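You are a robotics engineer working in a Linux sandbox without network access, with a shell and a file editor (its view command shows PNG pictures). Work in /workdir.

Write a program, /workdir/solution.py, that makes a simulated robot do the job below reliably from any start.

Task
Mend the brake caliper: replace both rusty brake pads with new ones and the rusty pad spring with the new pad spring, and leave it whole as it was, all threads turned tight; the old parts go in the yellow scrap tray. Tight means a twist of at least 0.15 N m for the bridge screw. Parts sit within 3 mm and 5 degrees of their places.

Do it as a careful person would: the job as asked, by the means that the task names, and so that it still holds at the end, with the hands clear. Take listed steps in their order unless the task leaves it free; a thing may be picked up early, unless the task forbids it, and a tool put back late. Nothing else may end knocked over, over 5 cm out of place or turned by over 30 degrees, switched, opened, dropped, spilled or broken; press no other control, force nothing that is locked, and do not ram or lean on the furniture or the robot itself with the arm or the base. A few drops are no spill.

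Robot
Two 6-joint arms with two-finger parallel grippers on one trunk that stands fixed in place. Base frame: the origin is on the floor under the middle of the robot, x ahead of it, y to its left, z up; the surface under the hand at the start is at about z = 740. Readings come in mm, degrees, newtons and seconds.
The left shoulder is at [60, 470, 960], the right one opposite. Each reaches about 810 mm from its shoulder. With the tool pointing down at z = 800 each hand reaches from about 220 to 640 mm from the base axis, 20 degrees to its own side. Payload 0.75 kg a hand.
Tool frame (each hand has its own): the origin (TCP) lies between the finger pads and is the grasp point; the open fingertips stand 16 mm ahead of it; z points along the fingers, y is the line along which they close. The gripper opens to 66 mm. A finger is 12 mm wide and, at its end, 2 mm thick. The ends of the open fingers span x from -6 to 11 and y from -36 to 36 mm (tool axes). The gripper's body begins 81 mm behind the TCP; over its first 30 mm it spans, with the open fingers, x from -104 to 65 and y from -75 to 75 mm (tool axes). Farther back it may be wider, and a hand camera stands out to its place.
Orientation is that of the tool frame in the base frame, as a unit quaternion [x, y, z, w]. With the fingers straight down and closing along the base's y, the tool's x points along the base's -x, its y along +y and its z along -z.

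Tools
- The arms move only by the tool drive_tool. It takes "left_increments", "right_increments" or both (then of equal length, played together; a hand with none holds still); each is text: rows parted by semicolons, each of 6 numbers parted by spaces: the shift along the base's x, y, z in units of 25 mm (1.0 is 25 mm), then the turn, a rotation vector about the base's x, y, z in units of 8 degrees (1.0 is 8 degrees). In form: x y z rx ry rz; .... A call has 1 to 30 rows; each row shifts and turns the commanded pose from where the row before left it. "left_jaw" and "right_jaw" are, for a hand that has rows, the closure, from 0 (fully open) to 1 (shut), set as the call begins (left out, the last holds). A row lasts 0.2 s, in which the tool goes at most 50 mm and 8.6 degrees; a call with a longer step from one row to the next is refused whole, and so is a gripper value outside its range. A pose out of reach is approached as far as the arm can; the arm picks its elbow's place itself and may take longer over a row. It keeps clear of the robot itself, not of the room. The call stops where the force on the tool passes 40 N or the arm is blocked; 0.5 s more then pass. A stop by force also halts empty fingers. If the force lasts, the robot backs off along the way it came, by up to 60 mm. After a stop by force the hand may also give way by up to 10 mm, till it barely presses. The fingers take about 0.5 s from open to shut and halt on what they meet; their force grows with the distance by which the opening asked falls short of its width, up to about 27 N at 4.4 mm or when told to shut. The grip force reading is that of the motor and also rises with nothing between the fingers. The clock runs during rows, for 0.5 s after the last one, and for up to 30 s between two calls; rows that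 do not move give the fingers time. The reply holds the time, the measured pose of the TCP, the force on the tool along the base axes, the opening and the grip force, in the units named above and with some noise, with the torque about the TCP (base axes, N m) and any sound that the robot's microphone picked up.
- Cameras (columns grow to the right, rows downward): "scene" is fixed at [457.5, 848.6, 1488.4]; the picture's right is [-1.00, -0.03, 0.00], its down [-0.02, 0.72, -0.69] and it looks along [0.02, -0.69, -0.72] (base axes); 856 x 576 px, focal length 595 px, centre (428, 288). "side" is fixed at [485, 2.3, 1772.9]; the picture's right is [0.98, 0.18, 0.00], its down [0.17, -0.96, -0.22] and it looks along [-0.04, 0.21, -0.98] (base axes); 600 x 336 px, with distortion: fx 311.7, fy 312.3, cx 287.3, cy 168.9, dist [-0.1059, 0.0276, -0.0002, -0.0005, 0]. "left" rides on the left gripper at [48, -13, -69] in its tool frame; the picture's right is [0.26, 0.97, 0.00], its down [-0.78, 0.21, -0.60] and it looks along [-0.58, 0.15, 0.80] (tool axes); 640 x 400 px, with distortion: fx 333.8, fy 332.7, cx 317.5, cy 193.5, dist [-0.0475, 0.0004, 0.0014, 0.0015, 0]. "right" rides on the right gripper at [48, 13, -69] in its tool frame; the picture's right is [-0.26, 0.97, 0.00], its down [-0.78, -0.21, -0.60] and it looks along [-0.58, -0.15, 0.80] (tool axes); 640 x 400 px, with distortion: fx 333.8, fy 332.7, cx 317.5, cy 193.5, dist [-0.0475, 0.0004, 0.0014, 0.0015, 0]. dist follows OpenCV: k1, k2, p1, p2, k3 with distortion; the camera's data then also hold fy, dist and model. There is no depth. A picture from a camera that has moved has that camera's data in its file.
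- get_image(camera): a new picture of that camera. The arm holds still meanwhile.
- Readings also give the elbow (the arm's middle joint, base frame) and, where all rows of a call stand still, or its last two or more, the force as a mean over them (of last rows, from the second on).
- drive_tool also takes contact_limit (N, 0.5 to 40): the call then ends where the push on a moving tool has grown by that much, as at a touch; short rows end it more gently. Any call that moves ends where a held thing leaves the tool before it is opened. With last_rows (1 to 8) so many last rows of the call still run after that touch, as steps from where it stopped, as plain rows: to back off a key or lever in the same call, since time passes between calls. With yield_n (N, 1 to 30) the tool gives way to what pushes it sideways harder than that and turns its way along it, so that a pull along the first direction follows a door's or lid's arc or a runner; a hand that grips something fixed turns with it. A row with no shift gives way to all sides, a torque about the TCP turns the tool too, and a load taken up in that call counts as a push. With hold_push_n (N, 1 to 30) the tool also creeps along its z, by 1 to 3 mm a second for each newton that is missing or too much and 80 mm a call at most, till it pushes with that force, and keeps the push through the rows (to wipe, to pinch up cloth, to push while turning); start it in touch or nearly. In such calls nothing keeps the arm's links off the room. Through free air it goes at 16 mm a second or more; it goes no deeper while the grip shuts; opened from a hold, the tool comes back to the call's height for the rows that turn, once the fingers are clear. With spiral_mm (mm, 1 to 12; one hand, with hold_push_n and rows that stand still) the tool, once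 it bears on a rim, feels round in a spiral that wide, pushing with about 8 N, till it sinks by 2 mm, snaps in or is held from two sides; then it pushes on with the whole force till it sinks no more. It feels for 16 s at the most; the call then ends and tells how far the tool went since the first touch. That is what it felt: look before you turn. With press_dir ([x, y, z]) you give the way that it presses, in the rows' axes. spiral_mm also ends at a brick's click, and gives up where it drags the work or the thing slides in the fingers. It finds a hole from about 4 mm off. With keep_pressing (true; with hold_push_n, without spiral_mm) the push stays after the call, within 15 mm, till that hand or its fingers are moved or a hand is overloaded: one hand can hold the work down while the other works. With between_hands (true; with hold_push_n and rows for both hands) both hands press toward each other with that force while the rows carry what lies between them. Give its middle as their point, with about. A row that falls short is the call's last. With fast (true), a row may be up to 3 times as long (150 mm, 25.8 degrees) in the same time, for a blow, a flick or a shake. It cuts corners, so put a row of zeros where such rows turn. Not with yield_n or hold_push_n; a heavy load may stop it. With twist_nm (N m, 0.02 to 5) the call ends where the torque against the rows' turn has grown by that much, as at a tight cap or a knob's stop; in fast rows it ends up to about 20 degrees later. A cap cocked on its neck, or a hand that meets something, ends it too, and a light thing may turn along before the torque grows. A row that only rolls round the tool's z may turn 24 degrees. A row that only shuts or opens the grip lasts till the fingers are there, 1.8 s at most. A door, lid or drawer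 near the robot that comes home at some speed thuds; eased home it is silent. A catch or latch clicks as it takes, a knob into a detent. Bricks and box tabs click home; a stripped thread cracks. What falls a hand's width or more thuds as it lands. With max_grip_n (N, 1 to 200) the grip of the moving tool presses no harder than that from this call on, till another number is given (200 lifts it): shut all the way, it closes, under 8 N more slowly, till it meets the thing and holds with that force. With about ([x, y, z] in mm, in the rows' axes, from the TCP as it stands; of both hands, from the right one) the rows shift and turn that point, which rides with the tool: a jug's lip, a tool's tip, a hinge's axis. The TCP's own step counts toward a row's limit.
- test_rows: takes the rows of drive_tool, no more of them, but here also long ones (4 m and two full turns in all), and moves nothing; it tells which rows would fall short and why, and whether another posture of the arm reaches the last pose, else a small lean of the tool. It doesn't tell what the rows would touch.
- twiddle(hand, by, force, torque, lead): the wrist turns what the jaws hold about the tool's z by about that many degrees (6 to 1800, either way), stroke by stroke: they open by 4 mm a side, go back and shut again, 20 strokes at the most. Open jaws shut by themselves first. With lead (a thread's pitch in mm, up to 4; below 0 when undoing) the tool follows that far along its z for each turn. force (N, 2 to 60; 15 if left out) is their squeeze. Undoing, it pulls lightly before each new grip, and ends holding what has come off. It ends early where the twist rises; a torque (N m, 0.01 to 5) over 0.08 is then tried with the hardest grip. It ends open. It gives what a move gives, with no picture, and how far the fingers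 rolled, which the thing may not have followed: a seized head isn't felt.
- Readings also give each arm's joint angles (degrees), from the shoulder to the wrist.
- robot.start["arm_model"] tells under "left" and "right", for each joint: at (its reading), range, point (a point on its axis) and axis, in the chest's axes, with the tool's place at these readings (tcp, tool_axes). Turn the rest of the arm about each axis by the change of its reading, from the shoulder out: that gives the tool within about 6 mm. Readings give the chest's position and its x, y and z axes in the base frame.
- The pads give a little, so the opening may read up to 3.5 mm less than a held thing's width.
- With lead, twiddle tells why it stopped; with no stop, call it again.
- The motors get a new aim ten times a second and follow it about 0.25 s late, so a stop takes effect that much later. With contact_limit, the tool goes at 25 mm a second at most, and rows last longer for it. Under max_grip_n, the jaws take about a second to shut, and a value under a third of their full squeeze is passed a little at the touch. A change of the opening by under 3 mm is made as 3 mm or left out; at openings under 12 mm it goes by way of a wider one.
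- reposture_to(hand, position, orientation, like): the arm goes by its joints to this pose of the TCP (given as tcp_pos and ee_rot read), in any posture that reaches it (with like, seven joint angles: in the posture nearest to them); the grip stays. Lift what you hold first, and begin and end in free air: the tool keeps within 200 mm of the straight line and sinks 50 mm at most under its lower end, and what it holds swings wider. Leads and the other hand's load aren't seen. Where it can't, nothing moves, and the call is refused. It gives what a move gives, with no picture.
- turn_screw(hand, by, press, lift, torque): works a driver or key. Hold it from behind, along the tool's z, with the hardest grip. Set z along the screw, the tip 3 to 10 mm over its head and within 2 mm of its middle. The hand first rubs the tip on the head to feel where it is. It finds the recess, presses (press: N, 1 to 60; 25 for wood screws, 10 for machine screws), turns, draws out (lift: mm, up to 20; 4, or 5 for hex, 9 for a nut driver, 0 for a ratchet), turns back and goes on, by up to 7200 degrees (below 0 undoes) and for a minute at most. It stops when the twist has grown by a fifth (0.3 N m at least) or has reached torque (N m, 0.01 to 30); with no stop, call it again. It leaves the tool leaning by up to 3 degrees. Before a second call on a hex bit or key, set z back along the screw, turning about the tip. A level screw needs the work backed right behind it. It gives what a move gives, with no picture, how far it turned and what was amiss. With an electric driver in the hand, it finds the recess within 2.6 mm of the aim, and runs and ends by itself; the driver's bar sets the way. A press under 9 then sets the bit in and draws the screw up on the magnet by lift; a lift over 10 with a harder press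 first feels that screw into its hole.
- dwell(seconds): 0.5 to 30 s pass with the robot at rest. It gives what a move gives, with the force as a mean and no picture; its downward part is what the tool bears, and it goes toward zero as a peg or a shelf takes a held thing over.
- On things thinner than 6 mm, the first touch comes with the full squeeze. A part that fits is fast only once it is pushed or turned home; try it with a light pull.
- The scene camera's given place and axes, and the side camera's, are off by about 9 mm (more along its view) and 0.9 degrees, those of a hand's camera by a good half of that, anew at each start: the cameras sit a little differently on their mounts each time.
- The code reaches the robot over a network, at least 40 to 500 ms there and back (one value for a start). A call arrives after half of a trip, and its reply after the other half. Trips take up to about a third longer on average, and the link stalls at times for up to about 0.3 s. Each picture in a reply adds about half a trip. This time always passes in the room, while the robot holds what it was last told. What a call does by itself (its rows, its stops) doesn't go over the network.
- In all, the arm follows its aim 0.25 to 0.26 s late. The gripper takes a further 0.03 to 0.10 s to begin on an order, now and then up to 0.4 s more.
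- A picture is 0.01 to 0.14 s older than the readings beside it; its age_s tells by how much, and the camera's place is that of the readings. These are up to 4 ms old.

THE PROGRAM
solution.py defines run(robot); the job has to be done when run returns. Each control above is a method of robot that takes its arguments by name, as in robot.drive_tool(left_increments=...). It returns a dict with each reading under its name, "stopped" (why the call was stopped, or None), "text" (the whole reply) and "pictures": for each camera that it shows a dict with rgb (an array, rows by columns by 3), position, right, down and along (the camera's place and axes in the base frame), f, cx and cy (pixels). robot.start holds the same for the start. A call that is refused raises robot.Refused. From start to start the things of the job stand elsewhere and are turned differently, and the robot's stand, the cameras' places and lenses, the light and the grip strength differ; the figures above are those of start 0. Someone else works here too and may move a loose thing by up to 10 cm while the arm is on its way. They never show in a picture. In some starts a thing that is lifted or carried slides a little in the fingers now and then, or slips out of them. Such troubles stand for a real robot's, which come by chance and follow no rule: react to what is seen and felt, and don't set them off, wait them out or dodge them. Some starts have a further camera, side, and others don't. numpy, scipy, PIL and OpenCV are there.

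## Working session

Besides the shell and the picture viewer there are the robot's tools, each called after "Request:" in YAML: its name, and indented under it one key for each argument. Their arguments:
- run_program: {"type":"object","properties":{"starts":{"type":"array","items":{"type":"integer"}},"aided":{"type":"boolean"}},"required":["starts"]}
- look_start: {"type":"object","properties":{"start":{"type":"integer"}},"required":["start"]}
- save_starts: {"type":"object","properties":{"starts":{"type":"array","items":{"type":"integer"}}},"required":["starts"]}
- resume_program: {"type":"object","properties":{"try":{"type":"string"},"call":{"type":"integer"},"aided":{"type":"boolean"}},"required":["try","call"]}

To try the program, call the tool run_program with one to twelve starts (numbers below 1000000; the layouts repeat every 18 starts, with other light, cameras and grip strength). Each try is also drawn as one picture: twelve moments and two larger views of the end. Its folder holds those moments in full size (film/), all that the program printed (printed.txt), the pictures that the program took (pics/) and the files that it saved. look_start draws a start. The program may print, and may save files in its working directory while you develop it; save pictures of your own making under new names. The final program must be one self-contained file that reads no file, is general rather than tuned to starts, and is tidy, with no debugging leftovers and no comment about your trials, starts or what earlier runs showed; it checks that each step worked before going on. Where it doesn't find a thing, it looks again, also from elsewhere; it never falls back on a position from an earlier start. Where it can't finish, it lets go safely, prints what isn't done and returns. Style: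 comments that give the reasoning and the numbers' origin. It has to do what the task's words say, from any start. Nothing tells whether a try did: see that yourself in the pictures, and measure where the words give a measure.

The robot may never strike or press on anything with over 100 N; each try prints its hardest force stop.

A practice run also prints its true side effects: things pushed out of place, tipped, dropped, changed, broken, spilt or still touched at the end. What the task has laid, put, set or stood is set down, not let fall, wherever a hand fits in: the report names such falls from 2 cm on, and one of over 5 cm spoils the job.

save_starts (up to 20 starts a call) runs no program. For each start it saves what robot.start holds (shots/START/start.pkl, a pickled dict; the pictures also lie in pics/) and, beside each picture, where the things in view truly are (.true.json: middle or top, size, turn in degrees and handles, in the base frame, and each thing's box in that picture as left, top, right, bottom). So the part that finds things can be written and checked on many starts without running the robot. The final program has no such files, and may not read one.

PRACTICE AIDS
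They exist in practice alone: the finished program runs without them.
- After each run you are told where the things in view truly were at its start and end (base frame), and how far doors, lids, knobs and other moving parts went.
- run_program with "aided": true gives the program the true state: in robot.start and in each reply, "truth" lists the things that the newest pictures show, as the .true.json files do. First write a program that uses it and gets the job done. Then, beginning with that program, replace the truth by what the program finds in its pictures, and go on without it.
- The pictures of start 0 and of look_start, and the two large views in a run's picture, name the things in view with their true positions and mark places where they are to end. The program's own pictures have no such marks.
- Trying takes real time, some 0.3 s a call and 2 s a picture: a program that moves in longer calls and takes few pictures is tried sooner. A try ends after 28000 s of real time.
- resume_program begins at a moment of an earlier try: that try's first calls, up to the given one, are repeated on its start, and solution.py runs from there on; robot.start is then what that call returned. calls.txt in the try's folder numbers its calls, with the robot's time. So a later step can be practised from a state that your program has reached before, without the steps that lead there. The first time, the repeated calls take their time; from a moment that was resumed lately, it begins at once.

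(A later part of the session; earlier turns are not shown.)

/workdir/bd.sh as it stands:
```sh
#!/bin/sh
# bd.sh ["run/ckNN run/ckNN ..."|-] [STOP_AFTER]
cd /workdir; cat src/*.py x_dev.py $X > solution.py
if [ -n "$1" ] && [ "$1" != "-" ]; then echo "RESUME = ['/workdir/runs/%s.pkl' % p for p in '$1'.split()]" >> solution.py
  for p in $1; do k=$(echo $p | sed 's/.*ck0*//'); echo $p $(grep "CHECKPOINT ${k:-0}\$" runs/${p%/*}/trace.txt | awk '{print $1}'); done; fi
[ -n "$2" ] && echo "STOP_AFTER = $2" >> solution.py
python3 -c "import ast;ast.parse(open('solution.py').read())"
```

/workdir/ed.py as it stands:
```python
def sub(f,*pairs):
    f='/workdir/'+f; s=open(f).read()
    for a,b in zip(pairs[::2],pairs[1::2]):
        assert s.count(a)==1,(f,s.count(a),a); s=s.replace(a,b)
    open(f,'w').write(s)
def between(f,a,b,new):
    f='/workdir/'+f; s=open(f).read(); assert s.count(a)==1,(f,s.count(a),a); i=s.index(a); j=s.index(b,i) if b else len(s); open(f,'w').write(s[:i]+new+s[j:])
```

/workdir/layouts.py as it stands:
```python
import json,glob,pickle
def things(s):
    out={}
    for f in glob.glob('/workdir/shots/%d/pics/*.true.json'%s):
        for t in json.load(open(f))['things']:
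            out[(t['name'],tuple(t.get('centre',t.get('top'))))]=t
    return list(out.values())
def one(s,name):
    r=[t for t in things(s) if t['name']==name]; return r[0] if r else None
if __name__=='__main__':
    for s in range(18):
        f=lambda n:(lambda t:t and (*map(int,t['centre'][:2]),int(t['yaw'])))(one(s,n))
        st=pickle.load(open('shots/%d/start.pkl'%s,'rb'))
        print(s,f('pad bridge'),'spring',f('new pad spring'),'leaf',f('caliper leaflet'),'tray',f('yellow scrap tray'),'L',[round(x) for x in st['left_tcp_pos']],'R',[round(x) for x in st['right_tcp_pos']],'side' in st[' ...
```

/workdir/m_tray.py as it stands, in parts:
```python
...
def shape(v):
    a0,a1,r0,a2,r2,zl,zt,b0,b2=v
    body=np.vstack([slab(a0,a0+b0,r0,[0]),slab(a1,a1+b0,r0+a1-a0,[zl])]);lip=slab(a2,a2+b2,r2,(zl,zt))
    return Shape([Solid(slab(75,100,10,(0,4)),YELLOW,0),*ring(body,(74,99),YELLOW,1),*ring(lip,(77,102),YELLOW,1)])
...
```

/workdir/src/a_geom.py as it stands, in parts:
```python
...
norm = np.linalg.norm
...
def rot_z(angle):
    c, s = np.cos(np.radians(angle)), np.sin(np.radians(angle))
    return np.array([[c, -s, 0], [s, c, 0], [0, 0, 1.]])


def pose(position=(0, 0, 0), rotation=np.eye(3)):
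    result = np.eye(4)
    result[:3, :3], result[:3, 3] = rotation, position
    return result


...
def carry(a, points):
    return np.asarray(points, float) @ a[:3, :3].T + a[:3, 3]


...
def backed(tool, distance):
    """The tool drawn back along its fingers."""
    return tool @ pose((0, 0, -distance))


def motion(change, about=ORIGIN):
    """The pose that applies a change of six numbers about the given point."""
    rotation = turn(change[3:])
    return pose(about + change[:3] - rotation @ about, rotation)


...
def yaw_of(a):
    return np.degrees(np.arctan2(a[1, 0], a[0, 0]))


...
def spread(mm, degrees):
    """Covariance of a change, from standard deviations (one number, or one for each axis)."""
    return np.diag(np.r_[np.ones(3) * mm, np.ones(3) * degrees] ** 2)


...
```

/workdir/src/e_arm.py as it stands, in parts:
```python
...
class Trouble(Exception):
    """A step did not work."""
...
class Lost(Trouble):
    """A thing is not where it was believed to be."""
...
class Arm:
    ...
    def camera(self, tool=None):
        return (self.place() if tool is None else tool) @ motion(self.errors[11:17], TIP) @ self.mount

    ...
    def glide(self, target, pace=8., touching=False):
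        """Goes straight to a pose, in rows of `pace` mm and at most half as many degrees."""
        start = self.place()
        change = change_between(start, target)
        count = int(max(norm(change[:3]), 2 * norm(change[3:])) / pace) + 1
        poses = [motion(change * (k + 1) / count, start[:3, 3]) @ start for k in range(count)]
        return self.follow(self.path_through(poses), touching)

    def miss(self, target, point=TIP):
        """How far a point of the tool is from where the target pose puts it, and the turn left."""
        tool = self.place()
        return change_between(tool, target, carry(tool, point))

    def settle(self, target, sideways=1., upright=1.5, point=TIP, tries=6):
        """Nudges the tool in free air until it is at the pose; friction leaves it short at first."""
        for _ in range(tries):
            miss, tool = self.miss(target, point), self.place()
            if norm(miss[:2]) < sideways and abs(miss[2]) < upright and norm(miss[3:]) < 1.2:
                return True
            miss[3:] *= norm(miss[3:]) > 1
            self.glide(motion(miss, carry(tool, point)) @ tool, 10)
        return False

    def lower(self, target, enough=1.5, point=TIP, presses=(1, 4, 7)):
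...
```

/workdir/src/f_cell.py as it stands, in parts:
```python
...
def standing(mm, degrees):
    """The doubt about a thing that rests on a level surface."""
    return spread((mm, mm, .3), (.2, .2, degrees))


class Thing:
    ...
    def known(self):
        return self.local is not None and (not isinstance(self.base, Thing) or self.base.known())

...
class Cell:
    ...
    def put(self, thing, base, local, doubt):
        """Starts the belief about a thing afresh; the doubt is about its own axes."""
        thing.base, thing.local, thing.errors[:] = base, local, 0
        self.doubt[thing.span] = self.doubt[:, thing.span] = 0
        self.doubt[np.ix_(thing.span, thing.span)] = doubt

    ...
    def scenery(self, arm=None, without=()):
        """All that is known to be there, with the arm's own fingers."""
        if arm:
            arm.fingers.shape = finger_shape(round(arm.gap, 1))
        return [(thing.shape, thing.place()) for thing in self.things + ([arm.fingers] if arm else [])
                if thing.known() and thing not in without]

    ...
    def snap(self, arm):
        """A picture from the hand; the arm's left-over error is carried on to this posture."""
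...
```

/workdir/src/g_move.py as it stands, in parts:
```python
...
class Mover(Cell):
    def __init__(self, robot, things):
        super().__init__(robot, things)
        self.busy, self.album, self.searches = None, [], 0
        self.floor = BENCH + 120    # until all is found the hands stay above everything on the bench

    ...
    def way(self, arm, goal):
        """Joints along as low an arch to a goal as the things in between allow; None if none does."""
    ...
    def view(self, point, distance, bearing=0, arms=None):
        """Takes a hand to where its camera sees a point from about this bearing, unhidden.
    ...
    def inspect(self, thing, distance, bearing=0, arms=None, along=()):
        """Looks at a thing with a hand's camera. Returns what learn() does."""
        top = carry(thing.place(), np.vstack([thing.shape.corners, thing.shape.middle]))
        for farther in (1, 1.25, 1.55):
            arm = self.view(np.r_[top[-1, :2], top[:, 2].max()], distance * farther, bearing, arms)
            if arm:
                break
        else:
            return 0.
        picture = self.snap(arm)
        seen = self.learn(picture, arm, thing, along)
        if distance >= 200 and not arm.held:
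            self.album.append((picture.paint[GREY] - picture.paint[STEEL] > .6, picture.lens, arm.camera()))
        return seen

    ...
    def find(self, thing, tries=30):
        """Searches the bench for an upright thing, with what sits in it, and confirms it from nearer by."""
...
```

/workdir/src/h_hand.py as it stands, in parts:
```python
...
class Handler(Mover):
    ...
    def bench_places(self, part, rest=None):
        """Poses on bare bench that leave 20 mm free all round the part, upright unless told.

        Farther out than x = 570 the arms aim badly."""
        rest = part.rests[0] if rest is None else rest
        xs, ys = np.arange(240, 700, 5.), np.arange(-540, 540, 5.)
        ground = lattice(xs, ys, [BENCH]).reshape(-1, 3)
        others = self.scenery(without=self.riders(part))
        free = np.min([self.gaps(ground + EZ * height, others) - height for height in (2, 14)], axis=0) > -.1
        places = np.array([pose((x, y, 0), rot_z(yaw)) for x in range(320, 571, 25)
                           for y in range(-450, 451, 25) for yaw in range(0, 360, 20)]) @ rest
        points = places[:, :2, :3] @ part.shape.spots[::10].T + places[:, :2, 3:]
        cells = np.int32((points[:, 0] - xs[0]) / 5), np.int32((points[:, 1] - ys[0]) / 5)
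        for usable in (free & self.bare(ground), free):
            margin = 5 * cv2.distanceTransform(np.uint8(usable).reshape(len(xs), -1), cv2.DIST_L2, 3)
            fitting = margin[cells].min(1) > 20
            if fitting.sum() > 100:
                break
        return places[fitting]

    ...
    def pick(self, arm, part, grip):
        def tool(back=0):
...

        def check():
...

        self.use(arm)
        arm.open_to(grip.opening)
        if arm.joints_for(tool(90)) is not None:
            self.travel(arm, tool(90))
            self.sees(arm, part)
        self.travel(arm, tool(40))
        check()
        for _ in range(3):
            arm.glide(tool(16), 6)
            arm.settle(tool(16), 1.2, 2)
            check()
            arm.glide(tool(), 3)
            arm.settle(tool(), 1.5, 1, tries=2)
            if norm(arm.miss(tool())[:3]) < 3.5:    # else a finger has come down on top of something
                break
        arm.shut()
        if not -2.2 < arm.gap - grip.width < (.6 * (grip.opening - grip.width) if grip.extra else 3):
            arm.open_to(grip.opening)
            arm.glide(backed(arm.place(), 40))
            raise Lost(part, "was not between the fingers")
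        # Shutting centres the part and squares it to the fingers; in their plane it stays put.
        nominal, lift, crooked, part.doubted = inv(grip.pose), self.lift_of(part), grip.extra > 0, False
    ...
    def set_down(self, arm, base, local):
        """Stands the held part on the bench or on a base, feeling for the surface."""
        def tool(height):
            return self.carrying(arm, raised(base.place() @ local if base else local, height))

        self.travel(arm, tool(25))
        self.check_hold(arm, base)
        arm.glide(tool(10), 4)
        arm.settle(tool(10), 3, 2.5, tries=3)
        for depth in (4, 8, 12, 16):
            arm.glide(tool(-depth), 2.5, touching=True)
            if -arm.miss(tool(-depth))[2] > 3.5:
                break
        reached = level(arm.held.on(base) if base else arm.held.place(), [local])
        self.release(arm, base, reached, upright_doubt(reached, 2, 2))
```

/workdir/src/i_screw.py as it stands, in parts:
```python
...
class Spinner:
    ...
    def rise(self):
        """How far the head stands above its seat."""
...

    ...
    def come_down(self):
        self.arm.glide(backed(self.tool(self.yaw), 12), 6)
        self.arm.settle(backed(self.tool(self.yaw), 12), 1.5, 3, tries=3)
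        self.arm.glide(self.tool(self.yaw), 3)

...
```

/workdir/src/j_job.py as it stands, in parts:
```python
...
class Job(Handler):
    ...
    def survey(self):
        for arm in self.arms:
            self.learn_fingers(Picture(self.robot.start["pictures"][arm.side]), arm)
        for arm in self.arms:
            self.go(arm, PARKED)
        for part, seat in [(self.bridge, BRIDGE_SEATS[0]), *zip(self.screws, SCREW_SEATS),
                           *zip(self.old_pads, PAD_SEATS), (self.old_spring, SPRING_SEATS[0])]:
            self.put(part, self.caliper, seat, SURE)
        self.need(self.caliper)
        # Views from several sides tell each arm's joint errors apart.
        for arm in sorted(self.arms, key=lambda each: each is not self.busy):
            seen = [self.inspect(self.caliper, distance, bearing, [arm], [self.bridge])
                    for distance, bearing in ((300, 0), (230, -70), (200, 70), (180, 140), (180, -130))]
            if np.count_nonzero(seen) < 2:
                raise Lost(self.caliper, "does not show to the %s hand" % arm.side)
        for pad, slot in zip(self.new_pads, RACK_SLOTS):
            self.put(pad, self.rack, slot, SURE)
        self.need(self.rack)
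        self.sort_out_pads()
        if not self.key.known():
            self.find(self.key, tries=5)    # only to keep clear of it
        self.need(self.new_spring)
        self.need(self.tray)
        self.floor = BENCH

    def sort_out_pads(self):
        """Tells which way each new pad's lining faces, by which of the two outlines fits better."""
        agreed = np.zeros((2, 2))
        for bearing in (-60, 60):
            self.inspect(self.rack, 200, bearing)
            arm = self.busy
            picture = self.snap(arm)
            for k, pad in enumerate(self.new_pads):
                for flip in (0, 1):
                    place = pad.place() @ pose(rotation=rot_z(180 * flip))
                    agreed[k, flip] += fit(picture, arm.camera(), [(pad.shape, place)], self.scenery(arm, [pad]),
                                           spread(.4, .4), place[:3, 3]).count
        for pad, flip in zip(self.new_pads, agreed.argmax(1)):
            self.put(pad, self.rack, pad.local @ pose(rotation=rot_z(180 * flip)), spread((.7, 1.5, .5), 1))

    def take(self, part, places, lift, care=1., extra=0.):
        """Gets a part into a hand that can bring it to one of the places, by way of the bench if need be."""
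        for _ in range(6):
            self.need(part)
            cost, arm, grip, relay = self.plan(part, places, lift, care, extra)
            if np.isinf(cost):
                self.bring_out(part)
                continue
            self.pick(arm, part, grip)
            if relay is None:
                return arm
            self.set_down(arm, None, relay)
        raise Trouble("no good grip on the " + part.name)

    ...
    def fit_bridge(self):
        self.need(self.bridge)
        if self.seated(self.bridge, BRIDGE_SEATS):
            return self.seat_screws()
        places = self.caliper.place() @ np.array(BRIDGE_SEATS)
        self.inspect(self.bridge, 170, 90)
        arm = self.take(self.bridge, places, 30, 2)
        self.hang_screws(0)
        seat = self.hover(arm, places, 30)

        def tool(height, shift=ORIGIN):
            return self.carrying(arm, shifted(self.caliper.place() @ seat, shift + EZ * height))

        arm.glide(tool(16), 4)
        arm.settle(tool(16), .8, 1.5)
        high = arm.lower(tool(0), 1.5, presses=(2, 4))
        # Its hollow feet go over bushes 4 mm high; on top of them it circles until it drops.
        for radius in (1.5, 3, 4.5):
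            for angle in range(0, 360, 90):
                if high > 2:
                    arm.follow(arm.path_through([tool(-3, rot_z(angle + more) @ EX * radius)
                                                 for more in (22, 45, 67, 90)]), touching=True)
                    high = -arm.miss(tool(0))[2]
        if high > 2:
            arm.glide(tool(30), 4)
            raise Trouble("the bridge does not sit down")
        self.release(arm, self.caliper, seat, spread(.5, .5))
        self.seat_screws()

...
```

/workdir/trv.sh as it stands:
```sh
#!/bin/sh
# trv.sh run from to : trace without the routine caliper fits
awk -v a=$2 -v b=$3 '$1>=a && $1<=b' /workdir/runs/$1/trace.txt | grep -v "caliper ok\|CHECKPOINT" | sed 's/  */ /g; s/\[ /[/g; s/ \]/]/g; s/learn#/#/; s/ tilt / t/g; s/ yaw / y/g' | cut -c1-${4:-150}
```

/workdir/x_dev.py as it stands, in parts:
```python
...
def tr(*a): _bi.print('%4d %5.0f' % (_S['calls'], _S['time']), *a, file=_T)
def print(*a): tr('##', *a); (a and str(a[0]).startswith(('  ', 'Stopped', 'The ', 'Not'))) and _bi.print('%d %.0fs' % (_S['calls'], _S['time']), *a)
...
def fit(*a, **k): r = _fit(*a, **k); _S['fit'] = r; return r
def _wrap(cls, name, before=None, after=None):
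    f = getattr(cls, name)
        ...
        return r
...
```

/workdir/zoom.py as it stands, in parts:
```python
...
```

```bash
cd /workdir && python3 -c "
import cv2
a=cv2.imread('runs/043_start15/film/10_3952s.png');print(a.shape)
h,w=a.shape[:2]
cv2.imwrite('v/z.png',cv2.resize(a[int(h*.2):int(h*.7),int(w*.35):int(w*.8)],None,fx=2.5,fy=2.5))"; ./trv.sh 040_start0 630 700 170; grep "hex key" runs/043_start15/../032_start15/trace.txt runs/039_start0/trace.txt runs/039_start2/trace.txt
```

```text
(400, 640, 3)
 630 1303 #56 p59 r bridge ok 137/0.98 d 0.3/0.0 at [-73.6 -398.7 8.5] y179 t0 ERR [-0.6 0.3 0.5] y0 t0
 631 1305 settle True 0 [0.2 -1. 0.3 -0.1 0.2 0.1]
 632 1305 #57 p60 r bridge ok 146/0.99 d 0.1/0.0 at [-73.6 -398.8 8.4] y179 t0 ERR [-0.6 0.2 0.4] y0 t0
 634 1308 settle True 1 [0.9 -0.3 0.2 0.2 -0.1 -0.2]
 635 1310 shut 25.2 force 28
 636 1312 settle True 0 [-1.5 -0.3 -0.5 -0.3 0.4 -0.2]
 637 1312 #58 p61 r bridge ok 136/0.93 d 0.4/0.2 at [-71.2 -399.2 39.2] y179 t1 ERR [-1.2 -0.2 0.2] y-1 t0
 637 1312 set_down None [320. -25. 740.] 160
 640 1326 #59 p62 r bridge NO 74/0.51 d 0.0/0.0 at [-150.8 -173. 36.] y159 t0 ERR [0.2 1. -0.] y0 t10
 640 1326 #60 p62 r bridge ok 124/0.91 d 0.1/0.0 at [-150.9 -173.4 36.3] y159 t10 ERR [0.1 0.6 0.3] y0 t10
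 640 1326 refit [-0.1 -0. -0.2 0.1 10.3 0.1] gap 25.4
 645 1332 settle False 3 [-0.8 -7.2 -9.4 -1.2 0.7 -0.5]
 646 1335 release at [-149. -166.3 21.8] y160 t2 ERR [2. 7.7 -14.2] y1 t10 lead [-0.5 2.8 0.7 -0.2 -0.3 0.1]
 648 1337 REPLY drive_tool None | 
 651 1341 ## carry
 653 1344 pick bridge left w 25.2 x0.0 lean 5 [-62. 64. 52. -2. 58. 49.] at [-148.9 -166.1 8.4] y160 t0 ERR [2.1 7.9 -27.6] y1 t10
 660 1368 #61 p63 l bridge ok 67/0.61 d 1.3/0.6 at [-148.6 -167.1 8.5] y160 t0 ERR [0.4 3.9 -20.5] y-1 t19
 663 1370 #62 p64 l bridge NO 62/0.47 d 0.0/0.0 at [-148.6 -167.1 8.5] y160 t0 ERR [0.4 3.9 -20.5] y-1 t19
 663 1370 ## the bridge is not where it was; trying again
 663 1370 whereabouts bridge [321.7 -17.6 740.1]
 676 1397 wit#1 [319.3 -23.1 759.9] up [-0. 0.3 0.9]
 678 1407 #63 p68 l bridge ok 137/0.98 d 0.7/0.9 at [-150.2 -170.4 28.4] y161 t20 ERR [-1.2 0.6 -0.6] y0 t19
 680 1414 #64 p69 l bridge ok 134/0.99 d 1.0/0.5 at [-150.1 -169.9 28.9] y162 t19 ERR [-1.1 1.1 -0.1] y1 t19
 680 1414 located True None [-0. 0.3 0.9] at [-150.1 -169.9 28.9] y162 t19 ERR [-1.1 1.1 -0.1] y1 t19
 680 1414 pick bridge left w 25.2 x0.0 lean 14 [-59. 56. 64. -9. 47. -126.] at [-150.1 -169.9 28.9] y162 t19 ERR [-1.1 1.1 -0.1] y1 t19
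 684 1420 #65 p70 l bridge ok 111/1.00 d 0.4/0.3 at [-149.9 -169.8 28.8] y162 t19 ERR [-0.9 1.2 -0.2] y1 t19
 686 1422 #66 p71 l bridge ok 130/0.98 d 0.4/0.2 at [-149.8 -169.6 28.9] y162 t19 ERR [-0.8 1.4 -0.1] y1 t19
 693 1429 settle False 6 [-0.1 0.5 1.5 0.3 0.3 -0.4]
 694 1429 #67 p72 l bridge ok 136/0.97 d 0.4/0.3 at [-149.7 -169.4 28.9] y162 t19 ERR [-0.7 1.6 -0.1] y1 t19
 695 1431 settle True 0 [0.4 0.1 -0.8 0.4 -0.1 0.1]
 696 1433 shut 25.2 force 27
 699 1437 settle True 1 [-0. 0.2 -0.3 -0.3 -0. -0.]
 700 1437 #68 p73 l bridge ok 134/0.95 d 2.1/0.7 at [-148.5 -168.1 60.4] y161 t19 ERR [0.5 3.9 -1.6] y0 t19
 700 1437 set_down None [320. 0. 740.] 140
runs/043_start15/../032_start15/trace.txt:  56   146 find hex key
runs/043_start15/../032_start15/trace.txt:  62   162   learn#16 p20 r hex key ok 56/0.74 d 27.3/11.4 
runs/039_start0/trace.txt:  56   153 find hex key
runs/039_start0/trace.txt:  62   170   learn#16 p20 r hex key ok 59/0.75 d 22.0/0.7 
runs/039_start2/trace.txt:  53   149 find hex key
runs/039_start2/trace.txt:  63   172   learn#16 p22 r hex key ok 53/1.00 d 0.5/0.5 
```

View /workdir/v/z.png

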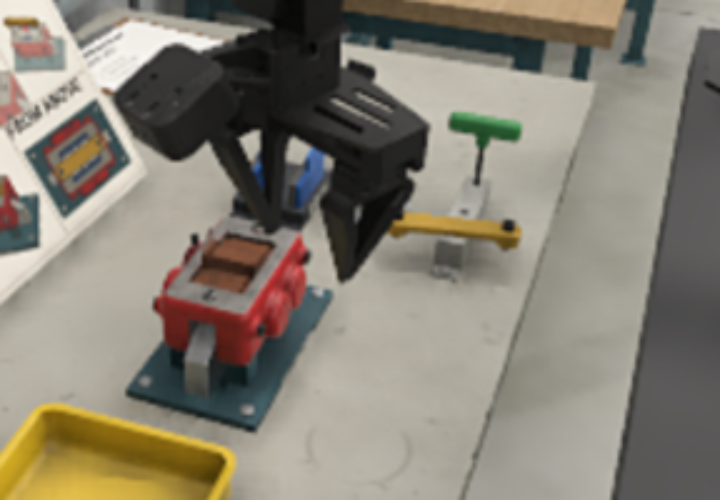

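```bash
cd /workdir && grep -H "REPLY\|REFUSED" runs/03[2-9]_*/trace.txt runs/04[12]*/trace.txt | sed 's/runs.//; s/trace.txt//' | cut -c1-150 | grep -v "None | *$" | head -40; cat ed.py; cat dev.py; cat mk.sh; wc -l mock.py
```

```text
032_start0/: 552  1166 REPLY drive_tool stopped in row 7 (left hand): the held thing left the tool; the commanded pose is now the measured one | stopp
032_start11/: 522  1110 REPLY drive_tool stopped in row 17 (left hand): the force on the tool passed its limit at 40 N (the readings are from after th
032_start11/: 524  1113 REPLY drive_tool stopped in row 4 (left hand): the force on the tool passed its limit at 40 N (the readings are from after the
032_start11/: 526  1116 REPLY drive_tool stopped in row 4 (left hand): the force on the tool passed its limit at 40 N (the readings are from after the
032_start11/: 528  1119 REPLY drive_tool stopped in row 4 (left hand): the force on the tool passed its limit at 40 N (the readings are from after the
032_start14/:1119  2069 REPLY drive_tool stopped in row 4 (right hand): the held thing left the tool; the commanded pose is now the measured one | sto
032_start15/: 156   389 REPLY drive_tool stopped in row 5 (left hand): the held thing left the tool; the commanded pose is now the measured one | stop
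032_start15/: 608  1231 REPLY drive_tool stopped in row 8 (left hand): the held thing left the tool; the commanded pose is now the measured one | stop
032_start15/: 694  1407 REPLY drive_tool stopped in row 7 (right hand): the held thing left the tool; the commanded pose is now the measured one | sto
032_start15/: 753  1546 REPLY drive_tool stopped in row 1 (right hand): the held thing left the tool; the commanded pose is now the measured one | sto
032_start15/:1077  2156 REPLY drive_tool stopped in row 4 (left hand): the held thing left the tool; the commanded pose is now the measured one | stop
032_start15/:1376  2650 REPLY drive_tool stopped in row 4 (left hand): the held thing left the tool; the commanded pose is now the measured one | stop
032_start15/:1424  2720 REPLY drive_tool stopped in row 4 (left hand): the held thing left the tool; the commanded pose is now the measured one | stop
032_start15/:1442  2749 REPLY drive_tool stopped in row 4 (left hand): the held thing left the tool; the commanded pose is now the measured one | stop
032_start15/:1507  2846 REPLY drive_tool stopped in row 4 (left hand): the held thing left the tool; the commanded pose is now the measured one | stop
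032_start2/: 236   510 REPLY drive_tool stopped in row 1 (right hand): the held thing left the tool; the commanded pose is now the measured one | stop
032_start2/: 367   810 REPLY drive_tool stopped in row 5 (left hand): the held thing left the tool; the commanded pose is now the measured one | stopp
032_start2/: 745  1541 REPLY drive_tool stopped in row 6 (right hand): the held thing left the tool; the commanded pose is now the measured one | stop
032_start8/:1221  2234 REPLY drive_tool stopped in row 4 (right hand): the held thing left the tool; the commanded pose is now the measured one | stop
033_start15/: 155   315 REPLY drive_tool stopped in row 4 (left hand): the held thing left the tool; the commanded pose is now the measured one | stop
033_start15/: 170   332 REPLY drive_tool stopped in row 2 (left hand): the held thing left the tool; the commanded pose is now the measured one | stop
033_start15/: 193   365 REPLY drive_tool stopped in row 4 (left hand): the held thing left the tool; the commanded pose is now the measured one | stop
033_start15/: 211   389 REPLY drive_tool stopped in row 5 (left hand): the held thing left the tool; the commanded pose is now the measured one | stop
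033_start15/: 224   407 REPLY drive_tool stopped in row 5 (left hand): the held thing left the tool; the commanded pose is now the measured one | stop
033_start15/: 236   421 REPLY drive_tool stopped in row 5 (left hand): the held thing left the tool; the commanded pose is now the measured one | stop
033_start15/: 248   437 REPLY drive_tool stopped in row 4 (left hand): the held thing left the tool; the commanded pose is now the measured one | stop
033_start15/: 261   455 REPLY reposture_to stopped (left hand): the held thing left the tool; the commanded pose is now the measured one | stopped (le
033_start15/: 272   469 REPLY drive_tool stopped in row 5 (left hand): the held thing left the tool; the commanded pose is now the measured one | stop
033_start15/: 285   484 REFUSED drive_tool row 1 steps farther than a row can; nothing moved
033_start15/: 291   490 REFUSED drive_tool row 1 steps farther than a row can; nothing moved
033_start15/: 296   496 REFUSED drive_tool row 1 steps farther than a row can; nothing moved
033_start15/: 331   560 REPLY drive_tool stopped in row 4 (left hand): the held thing left the tool; the commanded pose is now the measured one | stop
033_start15/: 380   631 REPLY drive_tool stopped in row 4 (left hand): the held thing left the tool; the commanded pose is now the measured one | stop
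033_start15/: 395   649 REPLY drive_tool stopped in row 8 (left hand): the held thing left the tool; the commanded pose is now the measured one | stop
033_start15/: 411   670 REPLY drive_tool stopped in row 7 (left hand): the held thing left the tool; the commanded pose is now the measured one | stop
039_start0/: 281   673 REPLY drive_tool stopped in row 5 (left hand): the held thing left the tool; the commanded pose is now the measured one | stopp
039_start19/: 274   702 REPLY drive_tool stopped in row 5 (right hand): the held thing left the tool; the commanded pose is now the measured one | sto
039_start19/: 578  1294 REPLY drive_tool stopped in row 3 (right hand): the held thing left the tool; the commanded pose is now the measured one | sto
039_start2/: 458  1005 REPLY drive_tool stopped in row 9 (left hand): the held thing left the tool; the commanded pose is now the measured one | stopp
039_start21/: 164   459 REPLY drive_tool stopped in row 5 (left hand): the held thing left the tool; the commanded pose is now the measured one | stop
def sub(f,*pairs):
    f='/workdir/'+f; s=open(f).read()
    for a,b in zip(pairs[::2],pairs[1::2]):
        assert s.count(a)==1,(f,s.count(a),a); s=s.replace(a,b)
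    open(f,'w').write(s)
def between(f,a,b,new):
    f='/workdir/'+f; s=open(f).read(); assert s.count(a)==1,(f,s.count(a),a); i=s.index(a); j=s.index(b,i) if b else len(s); open(f,'w').write(s[:i]+new+s[j:])
import glob,pickle,json,os,sys,time
import numpy as np
np.set_printoptions(precision=2,suppress=True,linewidth=200)
def load(names=None):
    g={}
    for f in sorted(glob.glob('/workdir/src/*.py')):
        if names is None or os.path.basename(f)[0] in names: exec(compile(open(f).read(),f,'exec'),g)
    return g
globals().update({k:v for k,v in load().items() if not k.startswith('__')})
from mont import mont
from zoom import zoom
def overlay(pic,cam,things,others=(),s=2,crop=None,gamma=.8,):
    im=(255*(pic.rgb[...,::-1]/255.)**gamma).astype(np.uint8)
    im=cv2.resize(im,None,fx=s,fy=s,interpolation=cv2.INTER_CUBIC)
    l=Outline(pic,cam,things,others,most=1000)
    if len(l.points):
        o,w=l.edges(4); ok=((abs(o)<1.2)&(w>.2)).any(1)
        for p,k in zip(l.pixels,ok): cv2.circle(im,tuple(np.int32(((p+.5)*s-.5)*16)),14,(0,255,0) if k else (255,0,255),-1,cv2.LINE_AA,4)
    if crop: x,y,w,h=[int(c*s) for c in crop]; im=im[y:y+h,x:x+w]
    return im
def tool_of(r,h): return pose(r[h+'_tcp_pos'],Rotation.from_quat(r[h+'_ee_rot']).as_matrix())
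export OMP_NUM_THREADS=1 OPENBLAS_NUM_THREADS=1
(timeout 550 python3 mock.py $1 > m1.txt 2>&1) & timeout 550 python3 mock.py $2; wait; cat m1.txt
44 mock.py
```

```bash
cd /workdir && cat > /tmp/e1.py <<'EOF'
from ed import *
sub('src/g_move.py',
'''        top = carry(thing.place(), np.vstack([thing.shape.corners, thing.shape.middle]))
        for farther in (1, 1.25, 1.55):
            arm = self.view(np.r_[top[-1, :2], top[:, 2].max()], distance * farther, bearing, arms)
''','''        top = np.r_[thing.place()[:2, 3], carry(thing.place(), thing.shape.corners)[:, 2].max()]
        for farther in (1, 1.25, 1.55):
            arm = self.view(top, distance * farther, bearing, arms)
''',
'''self.busy, self.album, self.searches = None, [], 0''','''self.busy, self.album, self.snags, self.searches = None, [], [], 0''')
between('src/j_job.py','''    def sort_out_pads(self):''','''    def take(self''','''    def sort_out(self, fixture, things, distance, play, doubt):
        """Tells which way round things stand that look much alike either way, by which outline fits better."""
        agreed = np.zeros((len(things), 2))
        for bearing in (-60, 60):
            self.inspect(fixture, distance, bearing)
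            arm = self.busy
            picture = self.snap(arm)
            for k, flip in np.ndindex(agreed.shape):
                thing, place = things[k], things[k].place() @ pose(rotation=rot_z(180 * flip))
                agreed[k, flip] += fit(picture, arm.camera(), [(thing.shape, place)], self.scenery(arm, [thing]),
                                       play, place[:3, 3]).count
        for thing, flip in zip(things, agreed.argmax(1)):
            self.put(thing, thing.base, thing.local @ motion(thing.errors) @ pose(rotation=rot_z(180 * flip)), doubt)

''')
sub('src/j_job.py',
'''        self.sort_out_pads()
        if not self.key.known():
            self.find(self.key, tries=5)    # only to keep clear of it
''','''        self.sort_out(self.rack, self.new_pads, 200, spread(.4, .4), spread((.7, 1.5, .5), 1))
        # The key is only kept clear of. Its block is as grey as the bench; two holes show which way it runs.
        if self.key.known() or self.find(self.key, tries=8):
            self.sort_out(self.key, [self.key], 270, standing(2, 4), standing(2, 3))
            self.inspect(self.key, 270)
''')
sub('src/e_arm.py',
'''            self.glide(motion(miss, carry(tool, point)) @ tool, 10)
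        return False
''','''            if self.glide(motion(miss, carry(tool, point)) @ tool, 10):
                break
        return False

    def approach(self, target, pace, sideways, upright, tries=6):
        """Glides to a pose and settles there. Returns whether nothing was in the way."""
        if not self.glide(target, pace):
            self.settle(target, sideways, upright, tries=tries)
        return norm(self.miss(target)[:3]) < 7
''')
sub('src/h_hand.py',
'''            arm.glide(tool(16), 6)
            arm.settle(tool(16), 1.2, 2)
            check()
            arm.glide(tool(), 3)
            arm.settle(tool(), 1.5, 1, tries=2)
            if norm''','''            if not arm.approach(tool(16), 6, 1.2, 2):
                arm.glide(tool(50))
                raise Lost(part, "is not as free as it seemed")
            check()
            arm.approach(tool(), 3, 1.5, 1, tries=2)
            if norm''',
'''        arm.glide(tool(10), 4)
        arm.settle(tool(10), 3, 2.5, tries=3)
        for depth''','''        if not (arm.approach(tool(10), 4, 3, 2.5, tries=3) or base) and len(self.snags) < 3:
            self.snags.append(local[:3, 3])
            arm.rise(40)
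            raise Trouble("the %s met something above the bench" % arm.held.name)
        for depth''',
'''        places = np.array([pose((x, y, 0), rot_z(yaw)) for x in range(320, 571, 25)
''','''        for snag in self.snags:
            free &= norm((ground - snag)[:, :2], axis=1) > 50
        places = np.array([pose((x, y, 0), rot_z(yaw)) for x in range(320, 571, 25)
''')
sub('src/i_screw.py',
'''        self.arm.glide(backed(self.tool(self.yaw), 12), 6)
        self.arm.settle(backed(self.tool(self.yaw), 12), 1.5, 3, tries=3)
''','''        self.arm.approach(backed(self.tool(self.yaw), 12), 6, 1.5, 3, tries=3)
''')
sub('src/j_job.py',
'''        arm.glide(tool(16), 4)
        arm.settle(tool(16), .8, 1.5)
''','''        arm.approach(tool(16), 4, .8, 1.5)
''')
EOF
PYTHONPATH=. python3 /tmp/e1.py && cat mock.py && cat >> x_dev.py <<'EOF'
_wrap(Job, 'sort_out', None, lambda r, self, f, things, *a: tr('sorted', *['%s %.0f' % (t.name, yaw_of(t.place())) for t in things]))
EOF
```

```text
from dev import *
import dev
from layouts import one
G=Job.__init__.__globals__
class Mock:
    class Refused(Exception): pass
    def __init__(s,n):
        s.start=pickle.load(open('shots/%d/start.pkl'%n,'rb'));s.r={k:v for k,v in s.start.items() if k!='pictures'};s.r['stopped']=None;s.r['text']='';s.cmd={};s.q={};s.calls=0;s.rows=0
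    def set(s,side,T):
        a=s.job.arms[side=='right'];s.cmd[side]=T;q=a.inverse(T)-SAG;q=s.q[side]=np.clip(s.q.get(side,q),q-FRICTION,q+FRICTION)
        T=a.forward(q);s.r[side+'_tcp_pos']=T[:3,3];s.r[side+'_ee_rot']=Rotation.from_matrix(T[:3,:3]).as_quat();return dict(s.r)
    def reposture_to(s,hand,position,orientation,like): return s.set(hand,pose(position,Rotation.from_quat(orientation).as_matrix()))
    def drive_tool(s,**k):
        side='left' if 'left_increments' in k else 'right';T=s.cmd[side];s.calls+=1
        for row in k[side+'_increments'].split(';'):
            T=motion(np.array(row.split(),float)*(25,25,25,8,8,8),T[:3,3])@T;s.rows+=1;s.set(side,T)
        if side+'_jaw' in k: s.r[side+'_finger_gap']=max(66*(1-k[side+'_jaw']),s.want if k[side+'_jaw']==1 else 0)
        return s.set(side,T)
def trial(n,spring=None):
    m=Mock(n);j=Job(m);m.job=j;c=np.array(one(n,'pad bridge')['centre'][:2]);sp=one(n,'new pad spring');log=[]
    P=lambda xy,yaw=0:pose((*xy,BENCH),rot_z(yaw))
    T={j.caliper:P(c),j.rack:P(c+(50,-260)),j.key:P(c+(-155,-314)),j.tray:P(c+(10,280),2),j.new_spring:P(sp['centre'][:2],sp['yaw']+90) if spring is None else P(spring[:2],spring[2])}
    def find(thing,tries=0):
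        j.put(thing,None,T[thing],SURE)
        j.inspect(thing,200+1.2*thing.shape.radius);return True
    j.find=find;j.learn=lambda *a,**k:True;j.snap=lambda a:None;j.shows_paint=lambda *a:True;j.sort_out_pads=lambda:None;j.bare=lambda p:np.ones(len(p),bool)
    j.inspect=lambda t,d,b=0,arms=None,along=():bool(j.view(np.r_[t.place()[:2,3],carry(t.place(),t.shape.corners)[:,2].max()],d,b,arms) or print('noview',t.name,d,b))
    pick=j.pick;sd=j.set_down;hv=j.hover
    lean=lambda a:angle_between(a.place()[:3,2],-EZ)
    def pk(a,p,g): m.want=g.width;x=g.extra;pick(a,p,g);log.append('%s%s%d/%d'%(a.side[0].upper(),'x'*int(x>0),lean(a),a.joints[2]))
    def sdn(a,b,l):
        sd(a,b,l);log.append('>%s/%d'%('tray' if b else '(%d,%d)'%tuple(l[:2,3]),a.joints[2]))
    def hov(a,s,h): r=hv(a,s,h);log.append('>seat/%d'%a.joints[2]);return r
    j.pick,j.set_down,j.hover=pk,sdn,hov
    t0=time.time()
    for name,step in j.steps():
        if 'screw' in name:
            if 'undo' in name: s=Spinner(j,j.screws['second' in name]);s.come_down();s.swing(s.low);s.swing(s.high);s.leave();log.append('%s%d:%d'%(s.arm.side[0].upper(),s.lean,s.high-s.low))
            continue
        try: step();log.append('|')
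        except Trouble as e: log.append('FAIL %s: %s'%(name,e));break
    print(n,c,' '.join(log),'%ds %dcalls %drows'%(time.time()-t0,m.calls,m.rows),flush=True)
if __name__=='__main__':
    for n in map(int,sys.argv[1:]): trial(n)
```

```bash
cd /workdir && sed -i 's/j.sort_out_pads=lambda:None/j.sort_out=lambda *a:None/' mock.py && sh mk.sh "0 1 2 3 4 5 6 7 8" "9 10 11 12 13 14 15 16 17" | cut -c1-260; ./bd.sh; rm -rf runs/03[3-8]_* runs/04[0-3]_*; df -h /workdir | tail -1
```

```text
9 [ 525. -100.] | R25:100 R0:320 R19/43 >(345,-150)/64 | R14/42 >(370,25)/59 L0/51 >tray/64 | R15/42 >(395,25)/54 L5/49 >tray/52 | R30/40 >(395,25)/54 L5/49 >tray/49 | R15/51 >seat/41 | R30/56 >seat/39 | R14/94 >seat/41 | R19/106 >seat/41 | 16s 278calls 2640ro
10 [475.  50.] | L0:320 R20:100 L14/40 >(345,150)/104 | L14/42 >tray/109 | L14/45 >tray/73 | L25/41 >tray/107 | R5/48 >(345,0)/55 L15/66 >seat/44 | R0/63 >(320,0)/53 L25/78 >seat/40 | R0/75 >(320,-75)/76 L19/50 >seat/47 | L19/106 >seat/47 | 19s 290calls 2881ro
11 [475. -50.] | L20:100 R0:320 R14/42 >(370,-175)/81 | R20/48 >(320,100)/45 L0/82 >tray/67 | L35/40 >tray/54 | R30/47 >(345,125)/54 L0/81 >tray/58 | R14/67 >seat/44 | R25/66 >seat/42 | R15/51 >seat/41 | R19/96 >seat/47 | 12s 267calls 2608rows
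12 [475. -50.] | L20:100 R0:320 R14/42 >(420,-350)/95 | R14/42 >(320,50)/57 L0/69 >tray/67 | L34/40 >tray/54 | R25/41 >(370,50)/60 L0/56 >tray/58 | R15/67 >seat/44 | R25/66 >seat/42 | R14/101 >seat/41 | R15/96 >seat/42 | 14s 267calls 2670rows
13 [475. -50.] | L20:100 R0:320 R14/42 >(370,-175)/87 | R14/42 >(320,50)/57 L0/69 >tray/67 | L34/40 >tray/54 | R25/41 >(345,75)/58 L0/69 >tray/58 | R14/67 >seat/44 | R25/66 >seat/42 | R14/74 >seat/41 | R20/89 >seat/47 | 11s 265calls 2590rows
14 [ 525. -100.] | R25:100 R0:320 R19/43 >(445,-275)/80 | R14/42 >(370,25)/59 L0/51 >tray/64 | R15/42 >(395,25)/54 L5/49 >tray/52 | R30/40 >(395,25)/54 L5/49 >tray/49 | R15/51 >seat/41 | R30/56 >seat/40 | R14/94 >seat/41 | R20/82 >seat/43 | 16s 279calls 2637ro
15 [525. 100.] | L0:320 L25:100 L19/42 >(395,150)/100 | L14/42 >tray/97 | L15/42 >tray/59 | L30/40 >tray/57 | R10/43 >(395,0)/51 L14/55 >seat/41 | R30/36 >(420,-50)/49 L30/54 >seat/38 | R0/87 >(370,-25)/51 L14/55 >seat/41 | L19/96 >seat/41 | 18s 285calls 2777r
16 [475. -50.] | L20:100 R0:320 R14/42 >(370,-175)/81 | R14/42 >(320,50)/57 L0/69 >tray/67 | L35/40 >tray/54 | R25/41 >(370,50)/60 L0/56 >tray/58 | R15/67 >seat/44 | R25/66 >seat/42 | R14/64 >seat/41 | R19/95 >seat/47 | 13s 264calls 2597rows
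noview new spring 253.67488798311553 0
17 [475.  50.] | L0:320 R20:100 L14/40 >(345,150)/104 | L14/42 >tray/109 | L14/45 >tray/73 | L24/41 >tray/107 | R5/48 >(370,-25)/58 L15/52 >seat/44 | R0/63 >(370,-75)/64 L25/52 >seat/40 | R39/39 >(320,25)/85 L10/47 >seat/36 | L19/106 >seat/47 | 19s 294calls 30
0 [475. 150.] | L0:320 L0:320 L0/53 >(345,150)/88 | L0/54 >tray/81 | L0/57 >tray/99 | L4/46 >tray/87 | R20/40 >(320,50)/49 L0/67 >seat/56 | R5/44 >(320,25)/49 L5/62 >seat/45 | L15/44 >seat/69 | L0/88 >seat/53 | 15s 257calls 2450rows
1 [ 475. -150.] | R0:320 R0:320 R0/53 >(345,-150)/88 | R0/54 >(345,0)/48 L0/48 >tray/49 | R0/57 >(320,0)/54 L0/50 >tray/54 | R4/46 >(345,0)/53 L10/58 >tray/52 | R0/85 >seat/56 | R5/68 >seat/45 | Rx16/36 >(420,-350)/87 R0/101 >seat/53 | R0/88 >seat/53 | 21s 297
2 [475.  50.] | L0:320 R20:100 L14/40 >(345,150)/104 | L14/42 >tray/109 | L14/45 >tray/73 | L25/41 >tray/107 | R5/48 >(370,-25)/58 L15/52 >seat/44 | R0/63 >(370,-75)/64 L25/52 >seat/40 | R35/40 >(320,25)/83 L10/47 >seat/36 | L19/106 >seat/47 | 19s 294calls 305
3 [475.  50.] | L0:320 R20:100 L14/40 >(345,150)/104 | L14/42 >tray/109 | L14/45 >tray/73 | L25/41 >tray/107 | R0/63 >(370,-100)/73 L24/41 >seat/56 | R5/48 >(395,-100)/64 L30/45 >seat/46 | L15/44 >seat/41 | L19/106 >seat/47 | 15s 267calls 2745rows
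4 [475.  50.] | L0:320 R20:100 L14/40 >(345,150)/104 | L14/42 >tray/109 | L14/45 >tray/73 | L25/41 >tray/107 | R5/48 >(370,0)/49 L15/60 >seat/44 | R0/63 >(345,-25)/55 L25/72 >seat/40 | R0/59 >(320,-50)/69 L14/53 >seat/41 | L19/106 >seat/47 | 18s 289calls 2888r
5 [475. -50.] | L20:100 R0:320 R14/42 >(320,-150)/74 | R14/42 >(320,50)/57 L0/69 >tray/67 | L35/40 >tray/54 | R25/41 >(370,50)/60 L0/56 >tray/58 | R14/67 >seat/44 | R25/66 >seat/42 | R14/100 >seat/41 | R10/83 >seat/35 | 15s 265calls 2620rows
6 [475.  50.] | L0:320 R20:100 L14/40 >(345,150)/104 | L14/42 >tray/109 | L14/45 >tray/73 | L25/41 >tray/107 | R5/48 >(370,-25)/58 L15/52 >seat/44 | R0/63 >(370,-75)/64 L25/52 >seat/40 | R5/84 >(320,-75)/69 L19/50 >seat/47 | L19/106 >seat/47 | 17s 289calls 288
7 [475.  50.] | L0:320 R20:100 L14/40 >(320,150)/101 | L14/42 >tray/109 | L14/45 >tray/73 | L25/41 >tray/107 | R5/48 >(345,-50)/70 L15/49 >seat/44 | R0/63 >(370,-75)/64 L25/52 >seat/40 | L14/85 >seat/41 | L19/102 >seat/47 | 13s 266calls 2636rows
8 [475.  50.] | L0:320 R20:100 L14/40 >(345,150)/104 | L14/42 >tray/109 | L14/45 >tray/73 | L25/41 >tray/107 | R5/48 >(370,-25)/58 L15/52 >seat/44 | R0/63 >(370,-75)/64 L25/52 >seat/40 | R0/78 >(320,-75)/76 L19/50 >seat/47 | L19/106 >seat/47 | 14s 289calls 288
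/dev/vda        252G  3.2G   78G   4% /
```

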